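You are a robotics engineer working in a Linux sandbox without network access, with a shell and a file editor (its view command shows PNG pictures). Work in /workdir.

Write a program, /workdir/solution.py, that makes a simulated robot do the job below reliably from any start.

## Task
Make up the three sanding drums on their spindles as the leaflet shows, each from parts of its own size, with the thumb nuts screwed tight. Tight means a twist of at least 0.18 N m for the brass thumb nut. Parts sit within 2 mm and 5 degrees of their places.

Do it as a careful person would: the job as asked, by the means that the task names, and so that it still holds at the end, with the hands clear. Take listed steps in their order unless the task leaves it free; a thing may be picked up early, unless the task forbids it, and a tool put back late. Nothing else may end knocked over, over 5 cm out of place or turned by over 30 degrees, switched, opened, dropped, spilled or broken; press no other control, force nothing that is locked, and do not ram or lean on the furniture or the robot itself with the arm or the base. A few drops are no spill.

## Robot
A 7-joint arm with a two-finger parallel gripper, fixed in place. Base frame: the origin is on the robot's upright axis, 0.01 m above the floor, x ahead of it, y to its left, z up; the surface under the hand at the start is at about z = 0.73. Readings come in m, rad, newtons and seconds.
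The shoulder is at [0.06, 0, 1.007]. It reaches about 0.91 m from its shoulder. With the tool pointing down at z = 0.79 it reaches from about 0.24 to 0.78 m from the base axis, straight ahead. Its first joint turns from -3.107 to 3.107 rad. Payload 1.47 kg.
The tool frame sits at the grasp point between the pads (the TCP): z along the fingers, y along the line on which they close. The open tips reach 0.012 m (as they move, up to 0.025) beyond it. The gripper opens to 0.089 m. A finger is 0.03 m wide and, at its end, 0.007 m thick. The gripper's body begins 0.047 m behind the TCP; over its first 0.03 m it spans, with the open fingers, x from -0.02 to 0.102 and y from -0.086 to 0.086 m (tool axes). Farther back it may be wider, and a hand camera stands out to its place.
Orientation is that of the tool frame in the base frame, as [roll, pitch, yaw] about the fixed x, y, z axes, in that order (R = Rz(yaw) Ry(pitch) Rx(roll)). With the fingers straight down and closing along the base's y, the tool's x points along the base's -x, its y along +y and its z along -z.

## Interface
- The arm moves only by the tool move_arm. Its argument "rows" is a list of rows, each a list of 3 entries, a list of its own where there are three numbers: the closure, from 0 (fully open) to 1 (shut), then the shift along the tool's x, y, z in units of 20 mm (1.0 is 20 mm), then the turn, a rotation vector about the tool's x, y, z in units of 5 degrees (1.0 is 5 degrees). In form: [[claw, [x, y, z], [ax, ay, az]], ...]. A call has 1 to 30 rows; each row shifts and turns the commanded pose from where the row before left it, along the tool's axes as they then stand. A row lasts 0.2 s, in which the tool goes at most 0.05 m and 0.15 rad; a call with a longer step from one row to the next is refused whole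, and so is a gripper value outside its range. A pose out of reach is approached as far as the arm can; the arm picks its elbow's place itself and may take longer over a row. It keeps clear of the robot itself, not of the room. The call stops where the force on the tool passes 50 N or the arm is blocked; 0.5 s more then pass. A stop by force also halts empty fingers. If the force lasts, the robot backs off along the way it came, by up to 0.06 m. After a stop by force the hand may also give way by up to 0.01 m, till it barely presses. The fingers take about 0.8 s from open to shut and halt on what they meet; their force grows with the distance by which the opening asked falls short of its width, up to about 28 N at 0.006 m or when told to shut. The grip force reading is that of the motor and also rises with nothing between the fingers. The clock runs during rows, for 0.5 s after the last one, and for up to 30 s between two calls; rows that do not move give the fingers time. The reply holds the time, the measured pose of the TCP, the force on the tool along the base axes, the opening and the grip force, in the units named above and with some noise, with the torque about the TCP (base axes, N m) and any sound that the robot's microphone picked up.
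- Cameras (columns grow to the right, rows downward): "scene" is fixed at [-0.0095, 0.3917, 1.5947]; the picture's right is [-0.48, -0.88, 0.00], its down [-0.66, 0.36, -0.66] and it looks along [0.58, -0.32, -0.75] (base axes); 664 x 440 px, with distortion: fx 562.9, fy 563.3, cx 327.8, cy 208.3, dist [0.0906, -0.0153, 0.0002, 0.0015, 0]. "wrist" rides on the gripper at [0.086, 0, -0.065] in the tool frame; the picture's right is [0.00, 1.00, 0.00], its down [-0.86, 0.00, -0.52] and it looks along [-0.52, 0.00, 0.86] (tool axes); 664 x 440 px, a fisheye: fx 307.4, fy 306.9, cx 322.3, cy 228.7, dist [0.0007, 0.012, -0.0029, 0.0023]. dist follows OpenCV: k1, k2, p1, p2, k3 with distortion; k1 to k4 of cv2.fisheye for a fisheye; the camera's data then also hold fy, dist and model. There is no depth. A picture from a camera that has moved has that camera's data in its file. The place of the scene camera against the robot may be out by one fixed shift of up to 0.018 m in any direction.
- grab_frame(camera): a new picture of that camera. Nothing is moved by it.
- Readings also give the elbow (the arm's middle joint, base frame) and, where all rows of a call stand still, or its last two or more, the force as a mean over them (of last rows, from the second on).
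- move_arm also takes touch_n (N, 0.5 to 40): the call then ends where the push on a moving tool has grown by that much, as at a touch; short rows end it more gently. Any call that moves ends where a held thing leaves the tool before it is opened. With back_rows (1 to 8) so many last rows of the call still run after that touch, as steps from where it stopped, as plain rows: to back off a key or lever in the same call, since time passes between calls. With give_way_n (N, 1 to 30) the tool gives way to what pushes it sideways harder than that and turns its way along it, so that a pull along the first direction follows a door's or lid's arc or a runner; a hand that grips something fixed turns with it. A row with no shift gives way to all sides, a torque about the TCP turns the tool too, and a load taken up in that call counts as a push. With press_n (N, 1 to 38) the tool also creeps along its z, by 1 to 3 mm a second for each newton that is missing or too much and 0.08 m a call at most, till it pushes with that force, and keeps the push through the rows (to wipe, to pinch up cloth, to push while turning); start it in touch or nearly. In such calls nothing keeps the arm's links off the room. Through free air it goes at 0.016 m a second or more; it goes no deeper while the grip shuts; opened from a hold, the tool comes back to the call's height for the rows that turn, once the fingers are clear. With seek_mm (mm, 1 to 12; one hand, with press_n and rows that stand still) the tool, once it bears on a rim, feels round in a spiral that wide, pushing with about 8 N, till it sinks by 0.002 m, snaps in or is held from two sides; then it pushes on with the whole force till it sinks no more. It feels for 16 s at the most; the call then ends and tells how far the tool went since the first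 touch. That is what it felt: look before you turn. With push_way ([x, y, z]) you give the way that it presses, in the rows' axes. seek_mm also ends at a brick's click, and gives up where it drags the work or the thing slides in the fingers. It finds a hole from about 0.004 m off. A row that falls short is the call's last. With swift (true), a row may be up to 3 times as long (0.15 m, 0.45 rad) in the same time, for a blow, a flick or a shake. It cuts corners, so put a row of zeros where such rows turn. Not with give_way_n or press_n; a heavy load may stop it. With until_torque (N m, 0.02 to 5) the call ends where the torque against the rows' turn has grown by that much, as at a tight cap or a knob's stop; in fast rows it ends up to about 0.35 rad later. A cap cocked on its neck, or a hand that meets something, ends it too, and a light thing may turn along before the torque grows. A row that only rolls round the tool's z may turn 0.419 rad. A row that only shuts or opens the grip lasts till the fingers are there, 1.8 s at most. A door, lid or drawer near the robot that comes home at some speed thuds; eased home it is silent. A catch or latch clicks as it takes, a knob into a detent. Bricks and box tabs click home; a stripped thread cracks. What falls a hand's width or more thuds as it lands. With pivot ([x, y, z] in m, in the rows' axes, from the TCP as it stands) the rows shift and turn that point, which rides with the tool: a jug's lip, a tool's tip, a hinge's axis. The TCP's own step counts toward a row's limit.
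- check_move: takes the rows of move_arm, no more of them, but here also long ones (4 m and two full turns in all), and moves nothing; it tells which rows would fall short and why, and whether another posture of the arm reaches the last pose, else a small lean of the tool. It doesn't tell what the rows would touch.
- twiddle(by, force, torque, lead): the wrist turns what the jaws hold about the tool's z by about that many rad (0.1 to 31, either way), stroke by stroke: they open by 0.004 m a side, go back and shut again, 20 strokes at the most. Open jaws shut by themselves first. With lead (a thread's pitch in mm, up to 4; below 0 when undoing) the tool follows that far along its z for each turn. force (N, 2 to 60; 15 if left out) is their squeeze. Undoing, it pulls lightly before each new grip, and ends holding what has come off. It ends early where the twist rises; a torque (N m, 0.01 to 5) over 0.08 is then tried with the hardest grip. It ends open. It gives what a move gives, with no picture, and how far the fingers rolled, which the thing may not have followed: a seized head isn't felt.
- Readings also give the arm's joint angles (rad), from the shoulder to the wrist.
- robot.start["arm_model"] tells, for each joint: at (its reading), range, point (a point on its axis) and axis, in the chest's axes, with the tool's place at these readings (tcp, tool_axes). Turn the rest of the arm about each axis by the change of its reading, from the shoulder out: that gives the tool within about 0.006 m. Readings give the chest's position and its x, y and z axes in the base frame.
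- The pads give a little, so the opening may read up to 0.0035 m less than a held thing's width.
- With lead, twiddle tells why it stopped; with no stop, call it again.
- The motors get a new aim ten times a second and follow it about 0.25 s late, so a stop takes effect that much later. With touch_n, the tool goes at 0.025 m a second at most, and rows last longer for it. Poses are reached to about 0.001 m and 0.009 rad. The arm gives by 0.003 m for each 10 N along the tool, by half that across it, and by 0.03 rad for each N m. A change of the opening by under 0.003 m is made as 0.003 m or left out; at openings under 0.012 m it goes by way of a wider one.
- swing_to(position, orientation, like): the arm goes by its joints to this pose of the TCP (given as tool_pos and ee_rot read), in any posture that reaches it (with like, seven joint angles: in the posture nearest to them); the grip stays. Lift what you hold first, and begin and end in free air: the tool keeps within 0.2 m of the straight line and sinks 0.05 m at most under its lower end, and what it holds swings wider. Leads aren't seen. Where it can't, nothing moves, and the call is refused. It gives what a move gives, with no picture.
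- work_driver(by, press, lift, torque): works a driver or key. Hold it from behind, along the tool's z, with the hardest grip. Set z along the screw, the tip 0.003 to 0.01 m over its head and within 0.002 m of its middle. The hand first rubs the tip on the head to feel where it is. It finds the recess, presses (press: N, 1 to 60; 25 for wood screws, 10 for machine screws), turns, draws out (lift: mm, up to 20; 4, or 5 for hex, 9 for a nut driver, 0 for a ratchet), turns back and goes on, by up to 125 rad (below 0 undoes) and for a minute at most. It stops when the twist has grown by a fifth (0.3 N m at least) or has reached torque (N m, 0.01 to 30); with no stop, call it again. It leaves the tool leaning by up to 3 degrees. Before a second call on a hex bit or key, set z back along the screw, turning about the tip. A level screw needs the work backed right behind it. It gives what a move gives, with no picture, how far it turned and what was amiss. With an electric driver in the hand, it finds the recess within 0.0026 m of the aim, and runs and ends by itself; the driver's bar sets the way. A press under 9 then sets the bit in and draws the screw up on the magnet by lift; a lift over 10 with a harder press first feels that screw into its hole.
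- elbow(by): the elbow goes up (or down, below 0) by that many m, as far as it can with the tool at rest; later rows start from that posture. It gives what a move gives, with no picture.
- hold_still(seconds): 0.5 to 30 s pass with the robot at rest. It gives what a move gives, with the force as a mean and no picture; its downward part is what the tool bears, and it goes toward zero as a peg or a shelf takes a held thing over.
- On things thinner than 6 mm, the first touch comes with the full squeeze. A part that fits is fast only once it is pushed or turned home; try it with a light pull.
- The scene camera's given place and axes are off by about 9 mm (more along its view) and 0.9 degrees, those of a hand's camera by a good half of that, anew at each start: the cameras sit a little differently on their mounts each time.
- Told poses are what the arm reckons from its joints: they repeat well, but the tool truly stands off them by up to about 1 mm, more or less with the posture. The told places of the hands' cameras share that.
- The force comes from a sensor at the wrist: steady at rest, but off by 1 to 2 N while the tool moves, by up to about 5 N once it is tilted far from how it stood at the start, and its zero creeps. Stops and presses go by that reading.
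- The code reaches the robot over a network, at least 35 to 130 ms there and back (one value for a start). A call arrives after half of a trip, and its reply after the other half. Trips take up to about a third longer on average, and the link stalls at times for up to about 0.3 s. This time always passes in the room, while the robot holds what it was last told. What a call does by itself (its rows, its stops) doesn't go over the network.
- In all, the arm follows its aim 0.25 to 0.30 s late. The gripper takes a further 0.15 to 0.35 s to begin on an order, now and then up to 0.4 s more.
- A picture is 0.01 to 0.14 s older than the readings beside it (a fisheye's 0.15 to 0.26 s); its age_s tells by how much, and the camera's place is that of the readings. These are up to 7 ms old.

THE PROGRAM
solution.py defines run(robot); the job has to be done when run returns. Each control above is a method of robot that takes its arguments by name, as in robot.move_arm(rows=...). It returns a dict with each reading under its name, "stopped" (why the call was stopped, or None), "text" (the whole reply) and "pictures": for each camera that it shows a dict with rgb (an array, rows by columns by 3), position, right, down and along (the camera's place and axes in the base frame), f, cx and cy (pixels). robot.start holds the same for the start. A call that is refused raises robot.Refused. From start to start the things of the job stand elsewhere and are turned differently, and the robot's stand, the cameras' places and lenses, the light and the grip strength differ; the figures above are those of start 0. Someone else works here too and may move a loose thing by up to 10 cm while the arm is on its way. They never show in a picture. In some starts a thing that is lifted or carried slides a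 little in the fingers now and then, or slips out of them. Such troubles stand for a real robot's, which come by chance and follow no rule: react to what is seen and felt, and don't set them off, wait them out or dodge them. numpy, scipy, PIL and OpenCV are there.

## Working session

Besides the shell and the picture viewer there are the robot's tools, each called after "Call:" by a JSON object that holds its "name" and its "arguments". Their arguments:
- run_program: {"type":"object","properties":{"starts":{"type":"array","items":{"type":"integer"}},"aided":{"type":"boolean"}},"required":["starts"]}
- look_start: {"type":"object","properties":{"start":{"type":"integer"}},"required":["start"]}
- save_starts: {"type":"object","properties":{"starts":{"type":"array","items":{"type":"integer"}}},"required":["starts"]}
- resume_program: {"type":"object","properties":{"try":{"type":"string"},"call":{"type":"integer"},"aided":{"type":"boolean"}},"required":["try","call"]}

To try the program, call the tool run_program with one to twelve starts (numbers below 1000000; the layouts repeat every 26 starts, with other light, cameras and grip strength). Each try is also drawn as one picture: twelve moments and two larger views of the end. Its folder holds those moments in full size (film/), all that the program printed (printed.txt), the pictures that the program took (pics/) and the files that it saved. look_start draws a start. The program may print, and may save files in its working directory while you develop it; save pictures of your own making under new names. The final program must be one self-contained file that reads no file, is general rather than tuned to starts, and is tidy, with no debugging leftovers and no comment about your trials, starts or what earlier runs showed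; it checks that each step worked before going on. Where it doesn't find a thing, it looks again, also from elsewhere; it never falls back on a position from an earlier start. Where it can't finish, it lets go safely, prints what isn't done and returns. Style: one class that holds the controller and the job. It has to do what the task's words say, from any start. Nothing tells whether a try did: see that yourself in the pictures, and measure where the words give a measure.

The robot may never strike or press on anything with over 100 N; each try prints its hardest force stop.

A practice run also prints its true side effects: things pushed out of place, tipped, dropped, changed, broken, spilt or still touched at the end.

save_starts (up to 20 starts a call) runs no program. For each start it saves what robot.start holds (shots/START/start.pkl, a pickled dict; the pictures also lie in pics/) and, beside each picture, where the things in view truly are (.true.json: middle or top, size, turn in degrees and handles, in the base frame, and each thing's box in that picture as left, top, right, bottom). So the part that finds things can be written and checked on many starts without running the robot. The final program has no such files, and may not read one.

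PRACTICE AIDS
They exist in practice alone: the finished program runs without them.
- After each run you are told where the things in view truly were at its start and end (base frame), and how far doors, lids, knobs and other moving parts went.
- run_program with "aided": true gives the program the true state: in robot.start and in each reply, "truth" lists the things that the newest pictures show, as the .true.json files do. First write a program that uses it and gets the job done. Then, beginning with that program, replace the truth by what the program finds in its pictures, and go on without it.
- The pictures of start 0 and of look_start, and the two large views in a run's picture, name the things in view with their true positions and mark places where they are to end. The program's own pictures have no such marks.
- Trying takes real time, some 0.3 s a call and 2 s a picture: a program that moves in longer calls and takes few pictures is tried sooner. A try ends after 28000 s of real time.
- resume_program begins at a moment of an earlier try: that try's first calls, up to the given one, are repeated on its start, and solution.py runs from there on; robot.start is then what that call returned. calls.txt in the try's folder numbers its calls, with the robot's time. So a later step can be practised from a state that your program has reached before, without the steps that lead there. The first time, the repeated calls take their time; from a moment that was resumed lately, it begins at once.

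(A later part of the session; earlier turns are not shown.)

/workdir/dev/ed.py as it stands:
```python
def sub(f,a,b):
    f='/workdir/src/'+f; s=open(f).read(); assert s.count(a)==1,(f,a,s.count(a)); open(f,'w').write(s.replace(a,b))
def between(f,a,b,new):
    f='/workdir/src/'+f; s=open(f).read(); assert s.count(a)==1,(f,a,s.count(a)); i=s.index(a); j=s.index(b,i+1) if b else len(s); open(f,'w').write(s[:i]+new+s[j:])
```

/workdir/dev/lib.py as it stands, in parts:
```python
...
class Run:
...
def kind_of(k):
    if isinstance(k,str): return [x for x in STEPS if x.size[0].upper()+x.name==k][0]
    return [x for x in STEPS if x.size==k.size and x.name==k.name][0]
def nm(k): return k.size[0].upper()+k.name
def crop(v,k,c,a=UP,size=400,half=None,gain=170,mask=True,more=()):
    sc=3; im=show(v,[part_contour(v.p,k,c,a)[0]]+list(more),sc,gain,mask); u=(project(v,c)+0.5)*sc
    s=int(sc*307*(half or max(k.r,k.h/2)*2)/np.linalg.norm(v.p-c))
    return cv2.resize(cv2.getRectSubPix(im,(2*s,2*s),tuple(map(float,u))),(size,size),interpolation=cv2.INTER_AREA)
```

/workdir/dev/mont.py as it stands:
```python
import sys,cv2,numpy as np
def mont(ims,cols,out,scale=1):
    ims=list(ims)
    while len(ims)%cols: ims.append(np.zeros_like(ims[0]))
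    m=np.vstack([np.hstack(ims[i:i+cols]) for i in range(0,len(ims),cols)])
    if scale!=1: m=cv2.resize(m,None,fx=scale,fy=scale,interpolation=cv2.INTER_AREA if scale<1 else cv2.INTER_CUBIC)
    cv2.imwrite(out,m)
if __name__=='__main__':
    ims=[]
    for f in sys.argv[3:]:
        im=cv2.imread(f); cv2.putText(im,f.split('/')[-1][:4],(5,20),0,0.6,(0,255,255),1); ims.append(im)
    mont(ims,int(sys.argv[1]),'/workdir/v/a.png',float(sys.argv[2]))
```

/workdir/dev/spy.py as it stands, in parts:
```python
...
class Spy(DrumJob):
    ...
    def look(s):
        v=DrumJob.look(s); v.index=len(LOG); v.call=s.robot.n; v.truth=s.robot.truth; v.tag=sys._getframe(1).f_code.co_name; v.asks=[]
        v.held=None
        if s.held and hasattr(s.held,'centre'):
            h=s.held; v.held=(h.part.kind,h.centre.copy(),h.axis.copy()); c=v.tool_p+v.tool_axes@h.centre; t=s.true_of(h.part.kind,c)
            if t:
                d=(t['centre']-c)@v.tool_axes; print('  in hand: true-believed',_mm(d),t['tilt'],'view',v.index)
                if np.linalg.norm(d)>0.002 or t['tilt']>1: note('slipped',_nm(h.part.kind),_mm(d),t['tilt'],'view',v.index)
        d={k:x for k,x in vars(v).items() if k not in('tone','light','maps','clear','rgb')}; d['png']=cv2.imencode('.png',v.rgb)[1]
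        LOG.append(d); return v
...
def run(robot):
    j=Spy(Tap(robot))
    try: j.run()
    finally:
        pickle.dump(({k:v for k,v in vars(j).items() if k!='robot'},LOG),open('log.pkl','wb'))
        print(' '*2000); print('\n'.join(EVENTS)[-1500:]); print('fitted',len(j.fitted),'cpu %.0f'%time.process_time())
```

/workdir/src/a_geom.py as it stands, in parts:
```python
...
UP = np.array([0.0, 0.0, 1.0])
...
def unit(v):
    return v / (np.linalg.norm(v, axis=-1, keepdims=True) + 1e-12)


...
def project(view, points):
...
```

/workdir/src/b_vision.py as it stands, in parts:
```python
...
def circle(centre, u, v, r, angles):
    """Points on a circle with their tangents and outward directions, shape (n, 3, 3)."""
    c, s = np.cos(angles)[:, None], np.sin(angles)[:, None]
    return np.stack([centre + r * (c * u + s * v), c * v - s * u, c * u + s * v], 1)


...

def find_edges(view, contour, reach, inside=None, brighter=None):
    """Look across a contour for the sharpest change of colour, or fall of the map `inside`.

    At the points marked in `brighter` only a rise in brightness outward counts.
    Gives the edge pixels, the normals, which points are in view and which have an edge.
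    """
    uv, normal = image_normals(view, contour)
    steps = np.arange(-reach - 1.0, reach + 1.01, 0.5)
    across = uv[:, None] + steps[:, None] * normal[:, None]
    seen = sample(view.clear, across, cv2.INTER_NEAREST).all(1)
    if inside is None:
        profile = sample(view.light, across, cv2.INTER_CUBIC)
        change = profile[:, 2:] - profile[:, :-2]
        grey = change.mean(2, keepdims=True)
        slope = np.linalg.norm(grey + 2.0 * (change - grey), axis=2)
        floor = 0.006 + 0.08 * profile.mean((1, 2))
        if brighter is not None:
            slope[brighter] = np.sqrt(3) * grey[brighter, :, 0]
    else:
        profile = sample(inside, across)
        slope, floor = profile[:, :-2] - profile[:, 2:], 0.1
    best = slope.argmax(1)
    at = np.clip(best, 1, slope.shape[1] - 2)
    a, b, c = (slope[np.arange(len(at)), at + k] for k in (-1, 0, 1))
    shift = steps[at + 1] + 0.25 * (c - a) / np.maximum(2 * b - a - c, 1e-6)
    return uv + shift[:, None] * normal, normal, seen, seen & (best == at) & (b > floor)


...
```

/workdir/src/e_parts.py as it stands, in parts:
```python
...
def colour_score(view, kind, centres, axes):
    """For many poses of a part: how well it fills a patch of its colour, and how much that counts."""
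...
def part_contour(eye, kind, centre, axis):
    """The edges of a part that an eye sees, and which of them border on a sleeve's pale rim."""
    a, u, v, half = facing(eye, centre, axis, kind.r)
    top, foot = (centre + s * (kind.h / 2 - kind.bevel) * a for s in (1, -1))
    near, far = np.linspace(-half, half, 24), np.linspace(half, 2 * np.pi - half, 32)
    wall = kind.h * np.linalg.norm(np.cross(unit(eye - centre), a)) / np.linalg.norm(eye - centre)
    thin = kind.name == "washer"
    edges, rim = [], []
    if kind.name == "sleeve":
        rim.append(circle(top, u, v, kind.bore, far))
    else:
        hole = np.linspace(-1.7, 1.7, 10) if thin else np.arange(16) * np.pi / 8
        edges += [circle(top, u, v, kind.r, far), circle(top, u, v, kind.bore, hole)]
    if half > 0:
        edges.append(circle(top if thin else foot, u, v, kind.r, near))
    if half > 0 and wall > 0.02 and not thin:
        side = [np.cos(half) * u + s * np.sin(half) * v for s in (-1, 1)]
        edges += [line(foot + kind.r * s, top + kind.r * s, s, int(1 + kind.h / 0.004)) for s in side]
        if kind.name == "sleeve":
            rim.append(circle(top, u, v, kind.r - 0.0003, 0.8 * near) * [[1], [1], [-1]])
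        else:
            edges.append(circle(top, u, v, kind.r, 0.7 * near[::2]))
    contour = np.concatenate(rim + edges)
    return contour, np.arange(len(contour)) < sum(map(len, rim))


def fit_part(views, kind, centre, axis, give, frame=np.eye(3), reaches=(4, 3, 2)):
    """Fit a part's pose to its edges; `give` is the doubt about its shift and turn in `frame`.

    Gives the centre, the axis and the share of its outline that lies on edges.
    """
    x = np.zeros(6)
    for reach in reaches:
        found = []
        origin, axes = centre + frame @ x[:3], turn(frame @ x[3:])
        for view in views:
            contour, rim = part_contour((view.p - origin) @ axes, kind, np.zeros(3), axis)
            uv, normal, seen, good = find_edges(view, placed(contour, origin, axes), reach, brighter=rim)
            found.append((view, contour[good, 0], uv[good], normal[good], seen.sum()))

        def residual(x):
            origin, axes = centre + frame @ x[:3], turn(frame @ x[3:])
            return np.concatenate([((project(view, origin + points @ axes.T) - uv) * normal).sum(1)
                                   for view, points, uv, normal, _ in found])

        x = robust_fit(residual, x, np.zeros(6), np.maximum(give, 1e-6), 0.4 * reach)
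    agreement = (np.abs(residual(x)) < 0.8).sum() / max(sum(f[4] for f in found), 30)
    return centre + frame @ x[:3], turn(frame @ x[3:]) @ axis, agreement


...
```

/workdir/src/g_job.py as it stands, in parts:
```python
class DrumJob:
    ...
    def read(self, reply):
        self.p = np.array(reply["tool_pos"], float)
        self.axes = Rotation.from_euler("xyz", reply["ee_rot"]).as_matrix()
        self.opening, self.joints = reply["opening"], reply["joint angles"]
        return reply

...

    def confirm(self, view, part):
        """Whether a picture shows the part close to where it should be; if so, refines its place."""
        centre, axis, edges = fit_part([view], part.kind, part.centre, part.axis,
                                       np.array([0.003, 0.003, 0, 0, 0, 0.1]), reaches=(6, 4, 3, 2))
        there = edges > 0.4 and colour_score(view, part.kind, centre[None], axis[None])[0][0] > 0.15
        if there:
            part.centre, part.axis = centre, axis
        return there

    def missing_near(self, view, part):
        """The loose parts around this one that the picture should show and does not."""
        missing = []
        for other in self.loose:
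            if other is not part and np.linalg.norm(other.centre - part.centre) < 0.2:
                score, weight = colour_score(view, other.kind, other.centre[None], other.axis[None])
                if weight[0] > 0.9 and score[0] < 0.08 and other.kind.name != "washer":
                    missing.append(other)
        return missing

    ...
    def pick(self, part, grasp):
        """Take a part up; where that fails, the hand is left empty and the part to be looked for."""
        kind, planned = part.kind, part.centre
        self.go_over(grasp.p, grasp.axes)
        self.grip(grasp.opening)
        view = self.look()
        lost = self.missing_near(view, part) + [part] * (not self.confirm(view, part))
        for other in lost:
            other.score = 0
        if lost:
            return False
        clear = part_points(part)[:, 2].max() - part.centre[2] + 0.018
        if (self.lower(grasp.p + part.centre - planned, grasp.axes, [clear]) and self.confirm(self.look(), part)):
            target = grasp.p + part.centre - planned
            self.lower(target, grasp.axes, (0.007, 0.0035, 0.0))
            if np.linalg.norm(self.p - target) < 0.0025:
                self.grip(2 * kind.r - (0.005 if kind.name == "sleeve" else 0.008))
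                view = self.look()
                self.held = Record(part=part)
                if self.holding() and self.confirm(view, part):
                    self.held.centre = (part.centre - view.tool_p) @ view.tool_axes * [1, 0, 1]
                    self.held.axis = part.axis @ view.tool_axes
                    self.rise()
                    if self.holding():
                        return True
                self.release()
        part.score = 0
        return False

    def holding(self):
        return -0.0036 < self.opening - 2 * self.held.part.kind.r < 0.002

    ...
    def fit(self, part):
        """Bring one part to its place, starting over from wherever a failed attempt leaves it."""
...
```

View /workdir/v/a.png

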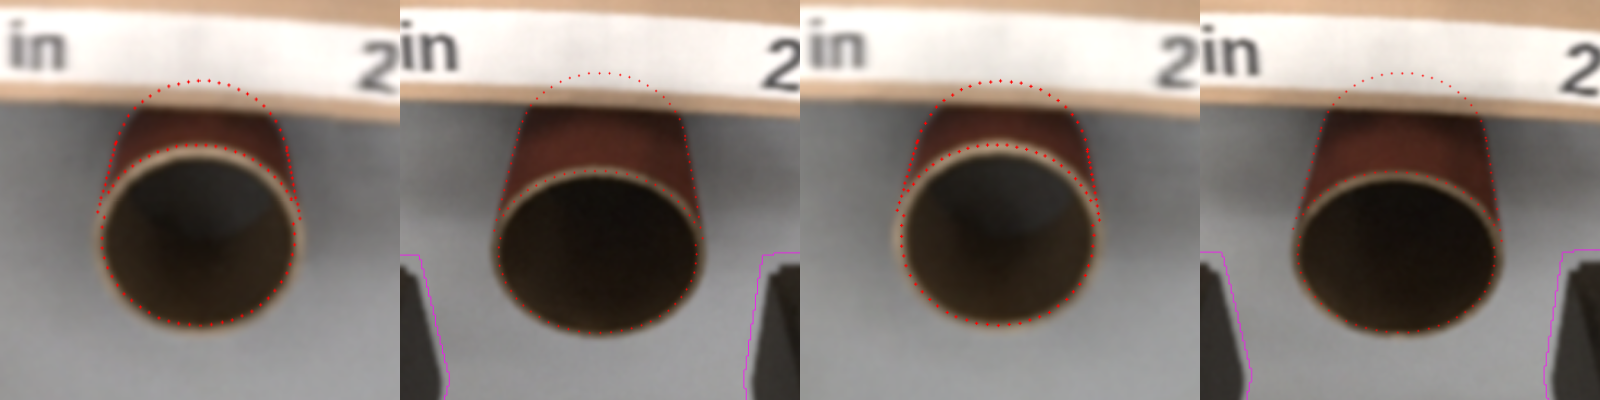

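```bash
cd /workdir && cat > dev/t_conf.py <<'EOF'
exec(open('/workdir/dev/lib.py').read())
import collections
def true_of(v,kind,near):
    T=[t for t in v.truth or [] if (kind.name if kind.name!='drum' else 'rubber') in t['name'] and (kind.name=='nut' or kind.size in t['name'])]
    return min(T,key=lambda t:np.linalg.norm(t['centre']-near)) if T else None
S=collections.defaultdict(list)
for f in sorted(sum([glob.glob(f'/workdir/runs/{p}/log.pkl') for p in sys.argv[1:]],[])):
    R=Run(f.split('/')[-2]); seen=collections.Counter()
    for i,d in enumerate(R.log):
        for who,k,c,a,ok in d['asks']:
            k=kind_of(k); seen[nm(k)]+=1
            if seen[nm(k)]>9: continue
            v=R[i]; t=true_of(v,k,c)
            if not t or np.linalg.norm(t['centre']-c)>0.006: continue
            tc=np.r_[t['centre'][:2],c[2]]; dist=np.linalg.norm(v.tool_p-c)
            stage=who if who=='seated' else 'hover' if dist>0.09 else 'near' if dist>0.03 else 'shut'
            toward=unit((v.p-c)*[1,1,0]); row=[]
            for reaches in ((6,4,3,2),(2,2,2)):
                cc,ax,e=fit_part([v],k,tc,a,np.array([0.003,0.003,0,0,0,0.1]),reaches=reaches)
                row+=[(cc-tc)@toward*1000,e]
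            col=colour_score(v,k,cc[None],ax[None]); S[k.name,stage].append(row+[col[0][0],col[1][0]])
for key in sorted(S):
    a=np.array(S[key]); print('%-7s %-7s n=%2d'%(*key,len(a)),' | '.join('bias %5.2f sd %.2f max %.1f edges %.2f min %.2f'%(a[:,j].mean(),a[:,j].std(),np.abs(a[:,j]).max(),a[:,j+1].mean(),a[:,j+1].min()) for j in (0,2)),'colour min %.2f'%a[a[:,5]>0.3,4].min(initial=9))
EOF
python3 dev/t_conf.py '012*'
python3 - <<'EOF'
exec(open('/workdir/dev/ed.py').read())
sub('b_vision.py','inside=None, brighter=None','inside=None, rising=None')
sub('b_vision.py','At the points marked in `brighter` only a rise in brightness outward counts.','At the points for which `rising` holds a mix of red, green and blue, only its rise outward counts.')
sub('b_vision.py','''        if brighter is not None:
            slope[brighter] = np.sqrt(3) * grey[brighter, :, 0]
''','''        if rising is not None:
            slope = np.where(rising.any(1)[:, None], (change * rising[:, None]).sum(2), slope)
''')
sub('e_parts.py','''and which of them border on a sleeve's pale rim."""''','''and the colour that rises across those of a sleeve's buff rim."""''')
sub('e_parts.py','''    edges, rim = [], []
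''','''    edges, rim, rising = [], [], []
''')
sub('e_parts.py','''        rim.append(circle(top, u, v, kind.bore, far))
''','''        rim.append(circle(top, u, v, kind.bore, far))
        rising += [[2.2, 0.0, -2.0]] * len(far)
''')
sub('e_parts.py','''[[1], [1], [-1]])
''','''[[1], [1], [-1]])
            rising += [[0.6, 0.6, 0.6]] * len(near)
''')
sub('e_parts.py','np.arange(len(contour)) < sum(map(len, rim))','np.array(rising + [[0.0] * 3] * (len(contour) - len(rising)))')
sub('e_parts.py','contour, rim = part_contour','contour, rising = part_contour')
sub('e_parts.py','brighter=rim','rising=rising')
EOF
python3 dev/t_conf.py '012*' | grep sleeve
```

```text
drum    hover   n=14 bias -0.11 sd 0.34 max 0.6 edges 0.85 min 0.81 | bias -0.12 sd 0.34 max 0.5 edges 0.86 min 0.81 colour min 0.78
drum    near    n=14 bias -0.12 sd 0.34 max 0.6 edges 0.83 min 0.78 | bias -0.12 sd 0.34 max 0.6 edges 0.83 min 0.78 colour min 0.67
drum    seated  n=12 bias -0.06 sd 0.36 max 0.6 edges 0.72 min 0.66 | bias -0.06 sd 0.36 max 0.6 edges 0.72 min 0.64 colour min 0.74
drum    shut    n=14 bias -0.80 sd 0.50 max 2.1 edges 0.57 min 0.46 | bias -0.79 sd 0.43 max 1.8 edges 0.53 min 0.37 colour min 0.23
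flange  hover   n=17 bias -0.19 sd 0.29 max 0.7 edges 0.92 min 0.76 | bias -0.19 sd 0.29 max 0.7 edges 0.92 min 0.76 colour min 0.95
flange  near    n=16 bias -0.26 sd 0.31 max 0.9 edges 0.83 min 0.72 | bias -0.24 sd 0.29 max 0.9 edges 0.81 min 0.61 colour min 0.85
flange  seated  n=12 bias -0.12 sd 0.43 max 0.8 edges 0.86 min 0.81 | bias -0.11 sd 0.42 max 0.8 edges 0.86 min 0.81 colour min 0.75
flange  shut    n=16 bias -0.20 sd 0.36 max 0.7 edges 0.69 min 0.55 | bias -0.18 sd 0.31 max 0.6 edges 0.70 min 0.53 colour min 0.28
sleeve  hover   n=41 bias -0.16 sd 0.65 max 1.5 edges 0.91 min 0.48 | bias -0.13 sd 0.58 max 1.1 edges 0.91 min 0.55 colour min 0.49
sleeve  near    n=13 bias -0.50 sd 0.95 max 2.7 edges 0.64 min 0.31 | bias -0.44 sd 0.55 max 1.8 edges 0.61 min 0.15 colour min 0.65
sleeve  seated  n= 5 bias -0.32 sd 0.31 max 0.7 edges 0.55 min 0.50 | bias -0.14 sd 0.36 max 0.5 edges 0.59 min 0.49 colour min 0.91
sleeve  shut    n= 8 bias -0.12 sd 0.19 max 0.3 edges 0.54 min 0.38 | bias -0.12 sd 0.22 max 0.4 edges 0.52 min 0.40 colour min 0.73
sleeve  hover   n=41 bias -0.07 sd 0.49 max 0.8 edges 0.92 min 0.39 | bias -0.07 sd 0.49 max 0.8 edges 0.92 min 0.38 colour min 0.53
sleeve  near    n=13 bias -0.44 sd 0.65 max 2.2 edges 0.81 min 0.34 | bias -0.39 sd 0.51 max 1.5 edges 0.80 min 0.12 colour min 0.65
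sleeve  seated  n= 5 bias -0.37 sd 0.29 max 0.7 edges 0.65 min 0.47 | bias -0.28 sd 0.35 max 0.7 edges 0.68 min 0.48 colour min 0.93
sleeve  shut    n= 8 bias -0.21 sd 0.16 max 0.5 edges 0.70 min 0.44 | bias -0.21 sd 0.15 max 0.5 edges 0.69 min 0.45 colour min 0.72
```

```bash
cd /workdir && grep -E "calib|confirm|in hand|thread_on" runs/012_start12/printed.txt | head -44 | cut -c1-160; python3 - <<'EOF'
exec(open('/workdir/dev/lib.py').read())
R=Run('012_start12'); ims=[]
for i in (57,63,35,36):
    v=R[i]
    if v.asks: who,k,c,a,ok=v.asks[0]
    else: k,h,a=v.held; c=v.tool_p+v.tool_axes@h; a=UP
    c,a,e=fit_part([v],k,c,a,np.array([0.003,0.003,0,0,0,0.1]),reaches=(6,4,3,2))
    con,ris=part_contour(v.p,k,c,a); uv,n,seen,good=find_edges(v,con,3,rising=ris)
    print(i,e,np.round(np.where(good,((uv-project(v,con[:,0]))*n).sum(1),9)[seen],1).tolist())
    ims.append(crop(v,k,c,a,gain=260))
mont(ims,4,'/workdir/v/a.png')
EOF
```

```text
calibrate (array([ 0.5665, -0.1892,  0.7676, -1.7646]), array([ 0.0061,  0.003 , -0.0034, -0.007 ,  0.0002,  0.006 ]), np.float64(0.7915721231766613))
  confirm pick Sflange view 18 call 64 True edges 1.00 colour 0.96 shift [ 0.2 -0. ] err [-0.4  0.2  0.1] open 0.0477
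  confirm pick Sflange view 19 call 67 True edges 0.88 colour 0.92 shift [-0.5 -0.3] err [-1.  -0.1  0.1] open 0.0477
  confirm pick Sflange view 20 call 73 True edges 0.73 colour 0.64 shift [ 0.2 -0.8] err [-0.8 -0.8  0.1] open 0.0307
  in hand: true-believed [-0.  -0.  -0.1] 0 view 21
  thread_on Sflange True call 84 [-0.4 -0.8  2.5] 27.3
  confirm seated Sflange view 22 call 91 True edges 0.81 colour 0.76 shift [-0.4 -0.6] err [-0.6 -0.6  0.1] open 0.0429
  confirm pick Mflange view 23 call 95 True edges 0.99 colour 0.96 shift [ 0.3 -0. ] err [-0.3  0.1  0.1] open 0.0602
  confirm pick Mflange view 24 call 98 True edges 0.91 colour 0.94 shift [-0.  -0.3] err [-0.4 -0.1  0.1] open 0.0602
  confirm pick Mflange view 25 call 104 True edges 0.75 colour 0.72 shift [-0.4 -0.3] err [-0.8 -0.5  0.1] open 0.0435
  in hand: true-believed [ 0.5  0.1 -0.1] 1 view 26
  thread_on Mflange True call 115 [0.6 0.3 4.7] 27.6
  confirm seated Mflange view 27 call 121 True edges 0.86 colour 0.79 shift [0.3 0.3] err [-0.2 -0.   0.1] open 0.0557
  confirm pick Lflange view 28 call 125 True edges 1.00 colour 0.97 shift [ 0.4 -0.3] err [ 0.3 -0.   0.1] open 0.073
  confirm pick Lflange view 29 call 128 True edges 0.92 colour 0.94 shift [-0.1 -0.1] err [ 0.2 -0.1  0.1] open 0.073
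  confirm pick Lflange view 30 call 134 True edges 0.83 colour 0.91 shift [-0.3 -0.6] err [-0.1 -0.7  0.1] open 0.0547
  in hand: true-believed [ 0.8 -0.  -0.1] 0 view 31
  thread_on Lflange True call 145 [0.  0.5 5.4] 16.3
  confirm seated Lflange view 32 call 151 True edges 0.86 colour 0.92 shift [0.  0.5] err [-0.8 -0.1  0.1] open 0.0688
  confirm pick Sdrum view 33 call 155 True edges 0.81 colour 0.88 shift [ 0.  -0.1] err [-0.5 -0.  -0.4] open 0.0419
  confirm pick Sdrum view 34 call 158 True edges 0.80 colour 0.79 shift [0.  0.2] err [-0.4  0.2 -0.4] open 0.0419
  confirm pick Sdrum view 35 call 164 True edges 0.42 colour 0.28 shift [-1.6 -0.2] err [-2.1 -1.1 -1.4] open 0.0237
  in hand: true-believed [ 2.2 -0.1 -1. ] 0 view 36
  thread_on Sdrum True call 176 [-1.  -1.3 -1.2] 24.7
  confirm seated Sdrum view 37 call 182 True edges 0.65 colour 0.82 shift [-0.1 -0.6] err [-0.3 -0.6 -0.4] open 0.0371
  confirm pick Mdrum view 38 call 186 True edges 0.85 colour 0.92 shift [ 0.2 -0.1] err [-0.2 -0.2 -0.4] open 0.0541
  confirm pick Mdrum view 39 call 189 True edges 0.80 colour 0.85 shift [ 0.1 -0.1] err [-0.1 -0.3 -0.4] open 0.0541
  confirm pick Mdrum view 40 call 195 True edges 0.58 colour 0.53 shift [-0.6 -0.3] err [-0.7 -0.7 -0.4] open 0.0365
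  in hand: true-believed [0.5 0.  0.1] 0 view 41
  thread_on Mdrum True call 206 [ 0.1 -0.2 -0.2] 25.9
  confirm seated Mdrum view 42 call 213 True edges 0.69 colour 0.77 shift [0.4 0.4] err [-0.1  0.1 -0.4] open 0.0496
  confirm pick Ldrum view 43 call 218 True edges 0.81 colour 0.78 shift [ 0.4 -0.1] err [ 0.4 -0.1 -0.4] open 0.0666
  confirm pick Ldrum view 44 call 221 True edges 0.85 colour 0.67 shift [-0.2  0.2] err [ 0.2  0.1 -0.4] open 0.0666
  confirm pick Ldrum view 45 call 227 True edges 0.64 colour 0.61 shift [0.1 0.2] err [-0.7  0.3 -0.4] open 0.0486
  confirm pick Ldrum view 46 call 239 True edges 0.86 colour 0.91 shift [0.1 0. ] err [-0.4 -0.7 -0.4] open 0.0666
  confirm pick Ldrum view 47 call 242 True edges 0.78 colour 0.85 shift [ 0.1 -0.2] err [-0.3 -0.9 -0.4] open 0.0666
  confirm pick Ldrum view 48 call 248 True edges 0.56 colour 0.61 shift [-0.6 -0.6] err [-0.9 -0.6 -0.4] open 0.0486
  in hand: true-believed [ 1.4  0.2 -0.4] 1 view 49
  thread_on Ldrum True call 259 [-0.2 -0.4 -0. ] 26.2
  confirm seated Ldrum view 50 call 266 True edges 0.69 colour 0.89 shift [0.8 0.2] err [-0.1 -0.3 -0.4] open 0.0624
  confirm pick Ssleeve view 51 call 271 True edges 0.92 colour 0.67 shift [ 0.4 -0. ] err [-0.5  0.2  0.1] open 0.0451
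  confirm pick Ssleeve view 52 call 274 True edges 0.72 colour 0.93 shift [-0.1  0.1] err [-0.7  0.2  0.1] open 0.0451
  confirm pick Ssleeve view 53 call 280 True edges 0.45 colour 0.69 shift [-0.1 -0.5] err [ 0.2 -0.3  0.1] open 0.0285
  in hand: true-believed [ 0.9 -0.   0. ] 0 view 54
57 0.8173076923076923 [-0.2, -0.3, -0.4, -0.1, 0.0, -0.2, 0.1, -0.2, 0.1, -0.1, 0.4, 0.2, 0.3, 0.2, 0.2, 0.3, 0.2, 0.4, 0.2, 0.2, 0.3, 0.0, 0.0, -0.1, -0.3, -0.2, 0.0, -0.2, 0.1, -0.1, -0.3, -0.2, 0.4, -0.2, -0.1, -0.0, -0.1, -0.3, -0.0, -0.0, -0.3, -0.0, -0.0, -0.0, -0.2, -0.0, -0.2, -0.1, 0.1, -0.3, -0.1, -0.4, 0.0, -0.3, -0.4, 0.1, 0.1, 0.1, 9.0, -1.3, 9.0, 1.4, -2.0, 9.0, 9.0, 9.0, 9.0, 9.0, 9.0, 9.0, 9.0, 9.0, 9.0, -1.4, 1.6, -3.2, 0.0, 2.5, -0.1, 0.1, 0.4, 0.3, 0.0, -0.0, 0.2, 0.1, 0.3, -0.3, 0.0, -0.0, 0.4, 0.1, 0.2, 0.3, 0.2, -0.0, 0.0, -0.1, -0.1, 0.2, 0.4, 0.3, 0.3, 0.1]
63 0.8365384615384616 [-0.5, -0.2, -0.1, 0.0, -0.1, -0.2, 0.1, -0.2, 0.0, -0.0, 0.3, 0.3, 0.3, 0.2, 0.1, 0.3, 0.2, 0.2, 0.4, 0.3, 0.2, 0.2, 0.3, 0.1, 0.1, 0.1, 0.1, 0.1, 0.0, -0.1, -0.2, -0.3, 0.2, -0.2, -0.5, -0.5, 0.0, -0.2, -0.0, -0.2, -0.2, -0.1, -0.1, -0.3, -0.2, -0.2, -0.5, -0.3, -0.2, -0.1, -0.1, -0.2, -0.3, -0.2, -0.5, -0.1, -0.0, 0.0, 3.0, -0.7, 9.0, 1.7, -1.8, 9.0, 9.0, 9.0, 9.0, 9.0, 9.0, 9.0, 9.0, 9.0, 9.0, -2.5, 1.3, 9.0, -0.4, 9.0, -0.3, 0.1, 0.1, -0.1, 0.1, 0.0, 0.2, 0.1, 0.1, 0.2, 0.3, 0.3, 0.3, 0.1, 0.1, 0.1, 0.1, 0.2, 0.1, 0.1, 0.1, 0.4, 0.4, 0.5, 0.5, 0.5]
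35 0.421875 [-0.8, -0.4, -0.2, 0.3, 0.6, 0.5, 0.6, 0.7, 0.3, 0.3, -0.0, -0.3, -0.9, -1.1, -1.6, -1.7, -1.0, -0.5, -0.3, 9.0, 9.0, 9.0, 9.0, 9.0, 9.0, 9.0, 9.0, 9.0, 9.0, 9.0, 9.0, 9.0, -1.2, -1.0, -0.8, -0.5, -0.2, -0.0, -0.2, 0.2, 0.2, 1.0, 0.3, 0.5, 0.8, 0.8, 0.2, 0.3, 0.3, -0.1, -0.7, -0.9, -0.9, -1.1, -1.1, -1.2, 9.0, 9.0, 9.0, 9.0, 9.0, 9.0, 9.0, 9.0]
36 0.578125 [-1.5, -1.1, -0.6, -0.4, 0.0, 0.4, 0.3, 0.5, 0.4, 0.2, 0.3, -0.0, -0.3, -0.7, -1.1, -1.1, -0.4, -0.3, -0.4, -0.1, 9.0, 9.0, 9.0, 9.0, 9.0, 9.0, 9.0, 9.0, -0.2, -0.8, -0.6, -0.7, -0.5, -0.6, -0.4, -0.3, 0.0, 0.3, 0.3, 0.2, 0.6, 0.5, 0.3, 0.6, 0.1, 0.3, -0.1, -0.3, -0.2, -0.9, -1.1, -1.1, -1.3, -1.6, -1.8, -1.8, 9.0, 9.0, 9.0, 9.0, 9.0, 9.0, 9.0, 9.0]
```

View /workdir/v/a.png

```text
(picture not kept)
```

```bash
cd /workdir && grep -c rising src/b_vision.py src/e_parts.py && python3 - <<'EOF'
exec(open('/workdir/dev/ed.py').read())
between('g_job.py','    def confirm(','    def missing_near(','''    def confirm(self, view, part):
        """Whether a picture shows the part close to where it should be; if so, refines its place."""
        give = np.array([0.003, 0.003, 0, 0, 0, 0.1])
        centre, axis, edges = max((fit_part([view], part.kind, part.centre, part.axis, give, reaches=reaches)
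                                   for reaches in ((3, 2, 2), (7, 4, 3, 2))), key=lambda fit: fit[2])
        (colour,), (weight,) = colour_score(view, part.kind, centre[None], axis[None])
        there = edges > 0.35 and colour > 0.15 and edges + colour > 0.75 or edges > 0.65 and weight < 0.5
        if there:
            part.centre, part.axis = centre, axis
        return there

''')
sub('g_job.py','if self.holding() and self.confirm(view, part):','if self.holding():')
s=open('/workdir/dev/spy.py').read()
s=s.replace("[-1500:]","[-900:]").replace("or t['tilt']>1:","or 1<t['tilt']<179:")
open('/workdir/dev/spy.py','w').write(s)
EOF
cat src/*.py dev/spy.py > solution.py; python3 -c "import solution"
```

```text
src/b_vision.py:4
src/e_parts.py:6
```

Call:
{"name": "run_program", "arguments": {"starts": [10,8,15,20,2], "aided": true}}

```text
start 10: the program ran to its end; ended at 1615 s after 637 calls; force stops 0; side effects: none; picture: runs/013_start10/film.png
truly, at the start (base frame, m): small flange middle [0.735, -0.002, 0.74], turned -161.0 degrees; small rubber drum middle [0.614, 0.186, 0.759], turned -62.0 degrees; small sanding sleeve middle [0.694, -0.159, 0.758], turned 129.0 degrees; small washer middle [0.7, -0.006, 0.751], turned -83.0 degrees; medium flange middle [0.548, 0.247, 0.74], turned 102.0 degrees; medium rubber drum middle [0.376, 0.172, 0.759], turned 90.0 degrees; medium sanding sleeve middle [0.874, -0.268, 0.758], turned -14.0 degrees; medium washer middle [0.708, -0.071, 0.751], turned -83.0 degrees; large flange middle [0.635, 0.357, 0.74], turned -74.0 degrees; large rubber drum middle [0.775, 0.283, 0.759], turned 148.0 degrees; large sanding sleeve middle [0.702, -0.252, 0.758], turned 112.0 degrees; large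 washer middle [0.692, 0.063, 0.751], turned -83.0 degrees; brass thumb nut middle [0.422, -0.111, 0.743], turned -3.0 degrees; brass thumb nut middle [0.481, -0.064, 0.743], turned 73.0 degrees; brass thumb nut middle [0.486, -0.154, 0.743], turned 135.0 degrees; steel spacer middle [0.475, 0.421, 0.743], turned -83.0 degrees
truly, at the end (base frame, m): small flange middle [0.589, 0.082, 0.762], turned -108.0 degrees; small rubber drum middle [0.59, 0.082, 0.79], turned -28.0 degrees; small sanding sleeve middle [0.59, 0.082, 0.789], turned -145.0 degrees; small washer middle [0.589, 0.082, 0.814], turned 47.0 degrees; medium flange middle [0.6, -0.008, 0.762], turned 137.0 degrees; medium rubber drum middle [0.6, -0.008, 0.79], turned 116.0 degrees; medium sanding sleeve middle [0.599, -0.008, 0.789], turned 19.0 degrees; medium washer middle [0.6, -0.007, 0.814], turned -105.0 degrees; large flange middle [0.611, -0.101, 0.762], turned -58.0 degrees; large rubber drum middle [0.611, -0.101, 0.79], turned -154.0 degrees; large sanding sleeve middle [0.611, -0.101, 0.789], turned -179.0 degrees; large washer middle [0.611, -0.102, 0.814], turned 42.0 degrees; brass thumb nut middle [0.61, -0.102, 0.823], turned 51.0 degrees; brass thumb nut middle [0.6, -0.008, 0.823], turned 158.0 degrees; brass thumb nut middle [0.589, 0.082, 0.823], turned -168.0 degrees; sanding drum leaflet middle [0.885, -0.003, 0.869], turned -81.0 degrees
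0.] err [0.4 0.3 2.7] open 0.0379
                                                                                                                                                                                                                                                                                                                                                                                                                                                                                                                                                                                                                                                                                                                                                                                                                                                                                                                                                                                                                                                                                                                                                                                                                                                                                                                                                                                                                                                                                                                                                                                                                                                                                                                                                                                                                                                                                                                                                                                                                                                                                
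102 row 10: it sank and bears again, or is held from two sides; the comma
195 row 10: it sank and bears again, or is held from two sides; the comma
228 row 10: it sank and bears again, or is held from two sides; the comma
462 row 10: it sank and bears again, or is held from two sides; the comma
522 row 10: it sank and bears again, or is held from two sides; the comma
slipped Mnut [0.3 0.2 2.2] 1 view 95
slipped Lnut [-0.   0.2  2.2] 1 view 100
fitted 15 cpu 18

start 8: the program ran to its end; ended at 1774 s after 707 calls; force stops 0; side effects: none; picture: runs/013_start8/film.png
truly, at the start (base frame, m): small flange middle [0.754, 0.279, 0.748], turned 173.0 degrees; small rubber drum middle [0.732, 0.179, 0.766], turned -50.0 degrees; small sanding sleeve middle [0.537, 0.02, 0.766], turned -78.0 degrees; small washer middle [0.745, 0.031, 0.759], turned -88.0 degrees; medium flange middle [0.513, 0.161, 0.748], turned -139.0 degrees; medium rubber drum middle [0.441, 0.105, 0.766], turned -143.0 degrees; medium sanding sleeve middle [0.577, -0.304, 0.766], turned 31.0 degrees; medium washer middle [0.747, -0.034, 0.759], turned -88.0 degrees; large flange middle [0.68, 0.378, 0.748], turned 15.0 degrees; large rubber drum middle [0.664, 0.276, 0.766], turned -18.0 degrees; large sanding sleeve middle [0.88, -0.263, 0.766], turned 65.0 degrees; large washer middle [0.743, 0.101, 0.759], turned -88.0 degrees; brass thumb nut middle [0.557, -0.076, 0.751], turned -49.0 degrees; brass thumb nut middle [0.758, -0.096, 0.751], turned 161.0 degrees; brass thumb nut middle [0.804, -0.008, 0.751], turned -161.0 degrees; steel spacer middle [0.557, 0.476, 0.75], turned -88.0 degrees
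truly, at the end (base frame, m): small flange middle [0.641, 0.128, 0.77], turned -136.0 degrees; small rubber drum middle [0.642, 0.128, 0.797], turned -13.0 degrees; small sanding sleeve middle [0.642, 0.128, 0.797], turned -77.0 degrees; small washer middle [0.642, 0.128, 0.822], turned 43.0 degrees; medium flange middle [0.645, 0.038, 0.77], turned -110.0 degrees; medium rubber drum middle [0.645, 0.038, 0.797], turned -115.0 degrees; medium sanding sleeve middle [0.645, 0.038, 0.797], turned 103.0 degrees; medium washer middle [0.645, 0.038, 0.822], turned -110.0 degrees; large flange middle [0.647, -0.057, 0.77], turned 42.0 degrees; large rubber drum middle [0.648, -0.057, 0.797], turned 15.0 degrees; large sanding sleeve middle [0.647, -0.057, 0.797], turned 119.0 degrees; large washer middle [0.648, -0.057, 0.822], turned 41.0 degrees; brass thumb nut middle [0.645, 0.038, 0.831], turned 140.0 degrees; brass thumb nut middle [0.647, -0.057, 0.831], turned -112.0 degrees; brass thumb nut middle [0.642, 0.128, 0.831], turned -69.0 degrees; sanding drum leaflet middle [0.933, 0.041, 0.876], turned -88.0 degrees
                                                                                                                                                                                                                                                                                                                                                                                                                                                                                                                                                                                                                                                                                                                                                                                                                                                                                                                                                                                                                                                                                                                                                                                                                                                                                                               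                                                                                                                                                                                                                                                                                                                                                           
105 row 10: it sank and bears again, or is held from two sides; the comma
179 row 8: the held thing left the tool; the commanded pose is now the me
179 heard: thud
not threaded Lflange call 179
unconfirmed seated Lflange view 37 e 0.10 c 0.00 None
search Lflange call 183 view 38
found Lflange moved [   3.   33. -155.] axis [-0.  0.  1.] score 1.74 err None
342 row 10: it sank and bears again, or is held from two sides; the comma
373 row 10: it sank and bears again, or is held from two sides; the comma
not threaded Lwasher call 515
unconfirmed pick Snut view 96 e 0.00 c 0.00 [ -1.4 -95.9   2.7]
pick failed Snut call 528
search Snut call 528 view 97
found Snut moved [ 1. 96.  0.] axis [ 0. -0.  1.] score 1.67 err (array([-0.1,  0. ,  2.7]), 0)
slipped Snut [ 0.2 -0.2  3.2] 0 view 107
slipped Mnut [0.5 0.3 3.4] 0 view 112
slipped Lnut [ 0.4 -0.6  3. ] 0 view 117
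fitted 15 cpu 19

start 15: the program ran to its end; ended at 2327 s after 703 calls; force stops 0; side effects: none; picture: runs/013_start15/film.png
truly, at the start (base frame, m): small flange middle [0.786, 0.209, 0.738], turned 78.0 degrees; small rubber drum middle [0.494, 0.124, 0.757], turned -161.0 degrees; small sanding sleeve middle [0.613, -0.196, 0.756], turned -25.0 degrees; small washer middle [0.713, -0.025, 0.749], turned -99.0 degrees; medium flange middle [0.485, 0.06, 0.738], turned -84.0 degrees; medium rubber drum middle [0.875, 0.203, 0.757], turned 51.0 degrees; medium sanding sleeve middle [0.636, -0.351, 0.756], turned -42.0 degrees; medium washer middle [0.703, -0.077, 0.749], turned -100.0 degrees; large flange middle [0.481, 0.367, 0.738], turned 14.0 degrees; large rubber drum middle [0.718, 0.332, 0.757], turned -18.0 degrees; large sanding sleeve middle [0.531, -0.211, 0.756], turned 43.0 degrees; large washer middle [0.724, 0.045, 0.749], turned -99.0 degrees; brass thumb nut middle [0.559, -0.402, 0.741], turned 157.0 degrees; brass thumb nut middle [0.357, -0.107, 0.741], turned -111.0 degrees; brass thumb nut middle [0.507, -0.006, 0.741], turned 103.0 degrees
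truly, at the end (base frame, m): small flange middle [0.629, 0.089, 0.76], turned 131.0 degrees; small rubber drum middle [0.63, 0.089, 0.788], turned -135.0 degrees; small sanding sleeve middle [0.63, 0.09, 0.787], turned -41.0 degrees; small washer middle [0.629, 0.089, 0.812], turned -150.0 degrees; medium flange middle [0.616, 0.001, 0.76], turned -114.0 degrees; medium rubber drum middle [0.616, 0.0, 0.788], turned 102.0 degrees; medium sanding sleeve middle [0.616, 0.0, 0.787], turned 25.0 degrees; medium washer middle [0.616, 0.0, 0.812], turned -127.0 degrees; large flange middle [0.602, -0.094, 0.76], turned 9.0 degrees; large rubber drum middle [0.602, -0.093, 0.788], turned -8.0 degrees; large sanding sleeve middle [0.602, -0.094, 0.787], turned 102.0 degrees; large washer middle [0.602, -0.093, 0.812], turned 175.0 degrees; brass thumb nut middle [0.601, -0.094, 0.821], turned -161.0 degrees; brass thumb nut middle [0.616, 0.0, 0.821], turned -99.0 degrees; brass thumb nut middle [0.629, 0.089, 0.821], turned -26.0 degrees; sanding drum leaflet middle [0.844, -0.077, 0.867], turned -100.0 degrees
                                                                                                                                                                                                                                                                                                                                                                                                                                                                                                                                                                                                                                                                                                                                                                                                                                                                                                                                                                                                                                                                                                                                                                                                                                                                                                                        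                                                                                                                                                                                                                                                                                                                                                                                                                                                                                                                 
193 row 10: it sank and bears again, or is held from two sides; the comma
416 row 10: it sank and bears again, or is held from two sides; the comma
unconfirmed pick Lwasher view 83 e 0.79 c 0.07 [ 0.4 -0.6  0.5]
pick failed Lwasher call 459
search Lwasher call 459 view 84
found Lwasher moved [0. 1. 0.] axis [0. 0. 1.] score 1.96 err (array([ 0.1, -0.8,  0.5]), 0)
unconfirmed pick Lwasher view 89 e 0.76 c 0.05 [ 0.2 -0.8  0.5]
pick failed Lwasher call 481
search Lwasher call 481 view 90
found Lwasher moved [-0.  0. -0.] axis [-0.  0.  1.] score 1.96 err (array([ 0.1, -0.8,  0.5]), 0)
slipped Snut [-0.4 -1.1  2.8] 1 view 102
slipped Mnut [ 0.1 -0.5  2.4] 0 view 107
slipped Lnut [ 0.5 -0.2  2.2] 0 view 112
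fitted 15 cpu 22

start 20: the program ran to its end; ended at 919 s after 591 calls; force stops 0; side effects: none; picture: runs/013_start20/film.png
truly, at the start (base frame, m): small flange middle [0.725, -0.171, 0.75], turned 36.0 degrees; small rubber drum middle [0.813, -0.403, 0.769], turned -111.0 degrees; small sanding sleeve middle [0.415, -0.642, 0.768], turned 39.0 degrees; small washer middle [0.502, -0.526, 0.761], turned -144.0 degrees; medium flange middle [0.654, -0.147, 0.75], turned -74.0 degrees; medium rubber drum middle [0.569, -0.28, 0.769], turned -2.0 degrees; medium sanding sleeve middle [0.284, -0.339, 0.768], turned 126.0 degrees; medium washer middle [0.463, -0.556, 0.761], turned -146.0 degrees; large flange middle [0.651, -0.424, 0.75], turned 169.0 degrees; large rubber drum middle [0.688, -0.234, 0.769], turned -52.0 degrees; large sanding sleeve middle [0.26, -0.762, 0.768], turned 58.0 degrees; large washer middle [0.559, -0.485, 0.761], turned -144.0 degrees; brass thumb nut middle [0.157, -0.443, 0.753], turned 26.0 degrees; brass thumb nut middle [0.474, -0.612, 0.753], turned 10.0 degrees; brass thumb nut middle [0.335, -0.65, 0.753], turned 176.0 degrees
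truly, at the end (base frame, m): small flange middle [0.525, -0.387, 0.772], turned -1.0 degrees; small rubber drum middle [0.608, -0.178, 0.758], turned -108.0 degrees; small sanding sleeve middle [0.415, -0.642, 0.768], turned 39.0 degrees; small washer middle [0.502, -0.526, 0.761], turned -144.0 degrees; medium flange middle [0.451, -0.439, 0.772], turned -58.0 degrees; medium rubber drum middle [0.569, -0.28, 0.769], turned -2.0 degrees; medium sanding sleeve middle [0.284, -0.339, 0.768], turned 126.0 degrees; medium washer middle [0.463, -0.556, 0.761], turned -146.0 degrees; large flange middle [0.375, -0.495, 0.772], turned -160.0 degrees; large rubber drum middle [0.688, -0.234, 0.769], turned -52.0 degrees; large sanding sleeve middle [0.26, -0.762, 0.768], turned 58.0 degrees; large washer middle [0.559, -0.485, 0.761], turned -144.0 degrees; brass thumb nut middle [0.157, -0.443, 0.753], turned 26.0 degrees; brass thumb nut middle [0.474, -0.612, 0.753], turned 10.0 degrees; brass thumb nut middle [0.335, -0.65, 0.753], turned 176.0 degrees; steel spacer middle [0.764, -0.12, 0.753], turned -144.0 degrees
                                                                                                                                                                                                                                                                                                                                                                                                                                                                                                                                                                                                                                                                                                                                                                                                                                                                                                                                                                                                                                                                                                                                                                                                                                                                                                              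                                                                                                                                                                                                                                                                                                                                
m moved [-0. -0. -0.] axis [ 0.95 -0.31  0.  ] score 1.41 err (array([-0.8,  0.1,  0.4]), 90)
search Sdrum call 379 view 80
found Sdrum moved [-1.  1.  0.] axis [ 0.95 -0.31  0.  ] score 1.40 err (array([-1.2,  0.1,  0.4]), 90)
search Sdrum call 414 view 87
found Sdrum moved [-1.  0.  0.] axis [-0.95  0.31  0.  ] score 1.41 err (array([-1.2,  0.5,  0.4]), 90)
search Sdrum call 449 view 94
found Sdrum moved [-1.  0.  0.] axis [-0.95  0.31  0.  ] score 1.41 err (array([-0.9, -0.4,  0.4]), 90)
search Sdrum call 484 view 101
found Sdrum moved [-1.  1.  0.] axis [-0.95  0.31  0.  ] score 1.39 err (array([-1.1,  0.1,  0.4]), 90)
search Sdrum call 519 view 108
found Sdrum moved [-1.  1.  0.] axis [-0.95  0.31  0.  ] score 1.40 err (array([-0.9,  0.5,  0.4]), 90)
search Sdrum call 554 view 115
found Sdrum moved [ 0.  0. -0.] axis [-0.95  0.31  0.  ] score 1.37 err (array([-0.3,  0.3,  0.4]), 90)
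fitted 3 cpu 27

start 2: the program ran to its end; ended at 1583 s after 612 calls; force stops 0; side effects: none; picture: runs/013_start2/film.png
truly, at the start (base frame, m): small flange middle [0.662, 0.079, 0.736], turned -74.0 degrees; small rubber drum middle [0.664, -0.04, 0.754], turned 110.0 degrees; small sanding sleeve middle [0.504, -0.388, 0.754], turned 135.0 degrees; small washer middle [0.668, -0.209, 0.747], turned -92.0 degrees; medium flange middle [0.374, -0.051, 0.736], turned 72.0 degrees; medium rubber drum middle [0.56, 0.182, 0.754], turned 10.0 degrees; medium sanding sleeve middle [0.403, -0.339, 0.754], turned 110.0 degrees; medium washer middle [0.661, -0.278, 0.747], turned -95.0 degrees; large flange middle [0.444, -0.188, 0.736], turned 92.0 degrees; large rubber drum middle [0.55, 0.018, 0.754], turned -4.0 degrees; large sanding sleeve middle [0.544, -0.482, 0.754], turned -150.0 degrees; large washer middle [0.674, -0.144, 0.747], turned -95.0 degrees; brass thumb nut middle [0.714, -0.289, 0.739], turned -30.0 degrees; brass thumb nut middle [0.646, -0.397, 0.739], turned -45.0 degrees; brass thumb nut middle [0.736, -0.093, 0.739], turned -168.0 degrees
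truly, at the end (base frame, m): small flange middle [0.578, -0.105, 0.758], turned -34.0 degrees; small rubber drum middle [0.578, -0.105, 0.785], turned 152.0 degrees; small sanding sleeve middle [0.578, -0.105, 0.785], turned -127.0 degrees; small washer middle [0.578, -0.105, 0.81], turned 45.0 degrees; medium flange middle [0.568, -0.195, 0.758], turned 111.0 degrees; medium rubber drum middle [0.568, -0.195, 0.785], turned 36.0 degrees; medium sanding sleeve middle [0.568, -0.195, 0.785], turned -176.0 degrees; medium washer middle [0.569, -0.194, 0.81], turned 59.0 degrees; large flange middle [0.56, -0.289, 0.758], turned 157.0 degrees; large rubber drum middle [0.56, -0.289, 0.785], turned 33.0 degrees; large sanding sleeve middle [0.561, -0.289, 0.785], turned -65.0 degrees; large washer middle [0.56, -0.289, 0.81], turned 39.0 degrees; brass thumb nut middle [0.577, -0.105, 0.819], turned 161.0 degrees; brass thumb nut middle [0.56, -0.289, 0.819], turned 7.0 degrees; brass thumb nut middle [0.569, -0.194, 0.819], turned 12.0 degrees; sanding drum leaflet middle [0.857, -0.229, 0.864], turned -96.0 degrees
                                                                                                                                                                                                                                                                                                                                                                                                                                                                                                                                                                                                                                                                                                                                                                                                                                                                                                                                                                                                                                                                                                                                                                                                                                                                                                               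                                                                                                                                                                                                                                                                                                                                                                                                                                                                                                                                                                                                                                                                            
81 row 10: it sank and bears again, or is held from two sides; the comma
unconfirmed pick Mflange view 24 e 0.11 c 0.00 [ 12.8 -68.4   0.4]
pick failed Mflange call 95
search Mflange call 95 view 25
found Mflange moved [-14.  68.   0.] axis [-0.  0.  1.] score 1.92 err (array([-0.6, -0.1,  0.4]), 0)
194 row 10: it sank and bears again, or is held from two sides; the comma
287 row 10: it sank and bears again, or is held from two sides; the comma
slipped Snut [ 0.8 -0.2  2.7] 0 view 90
slipped Mnut [-0.1 -0.2  3. ] 0 view 95
slipped Lnut [0.  0.6 3.4] 1 view 100
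fitted 15 cpu 19
```

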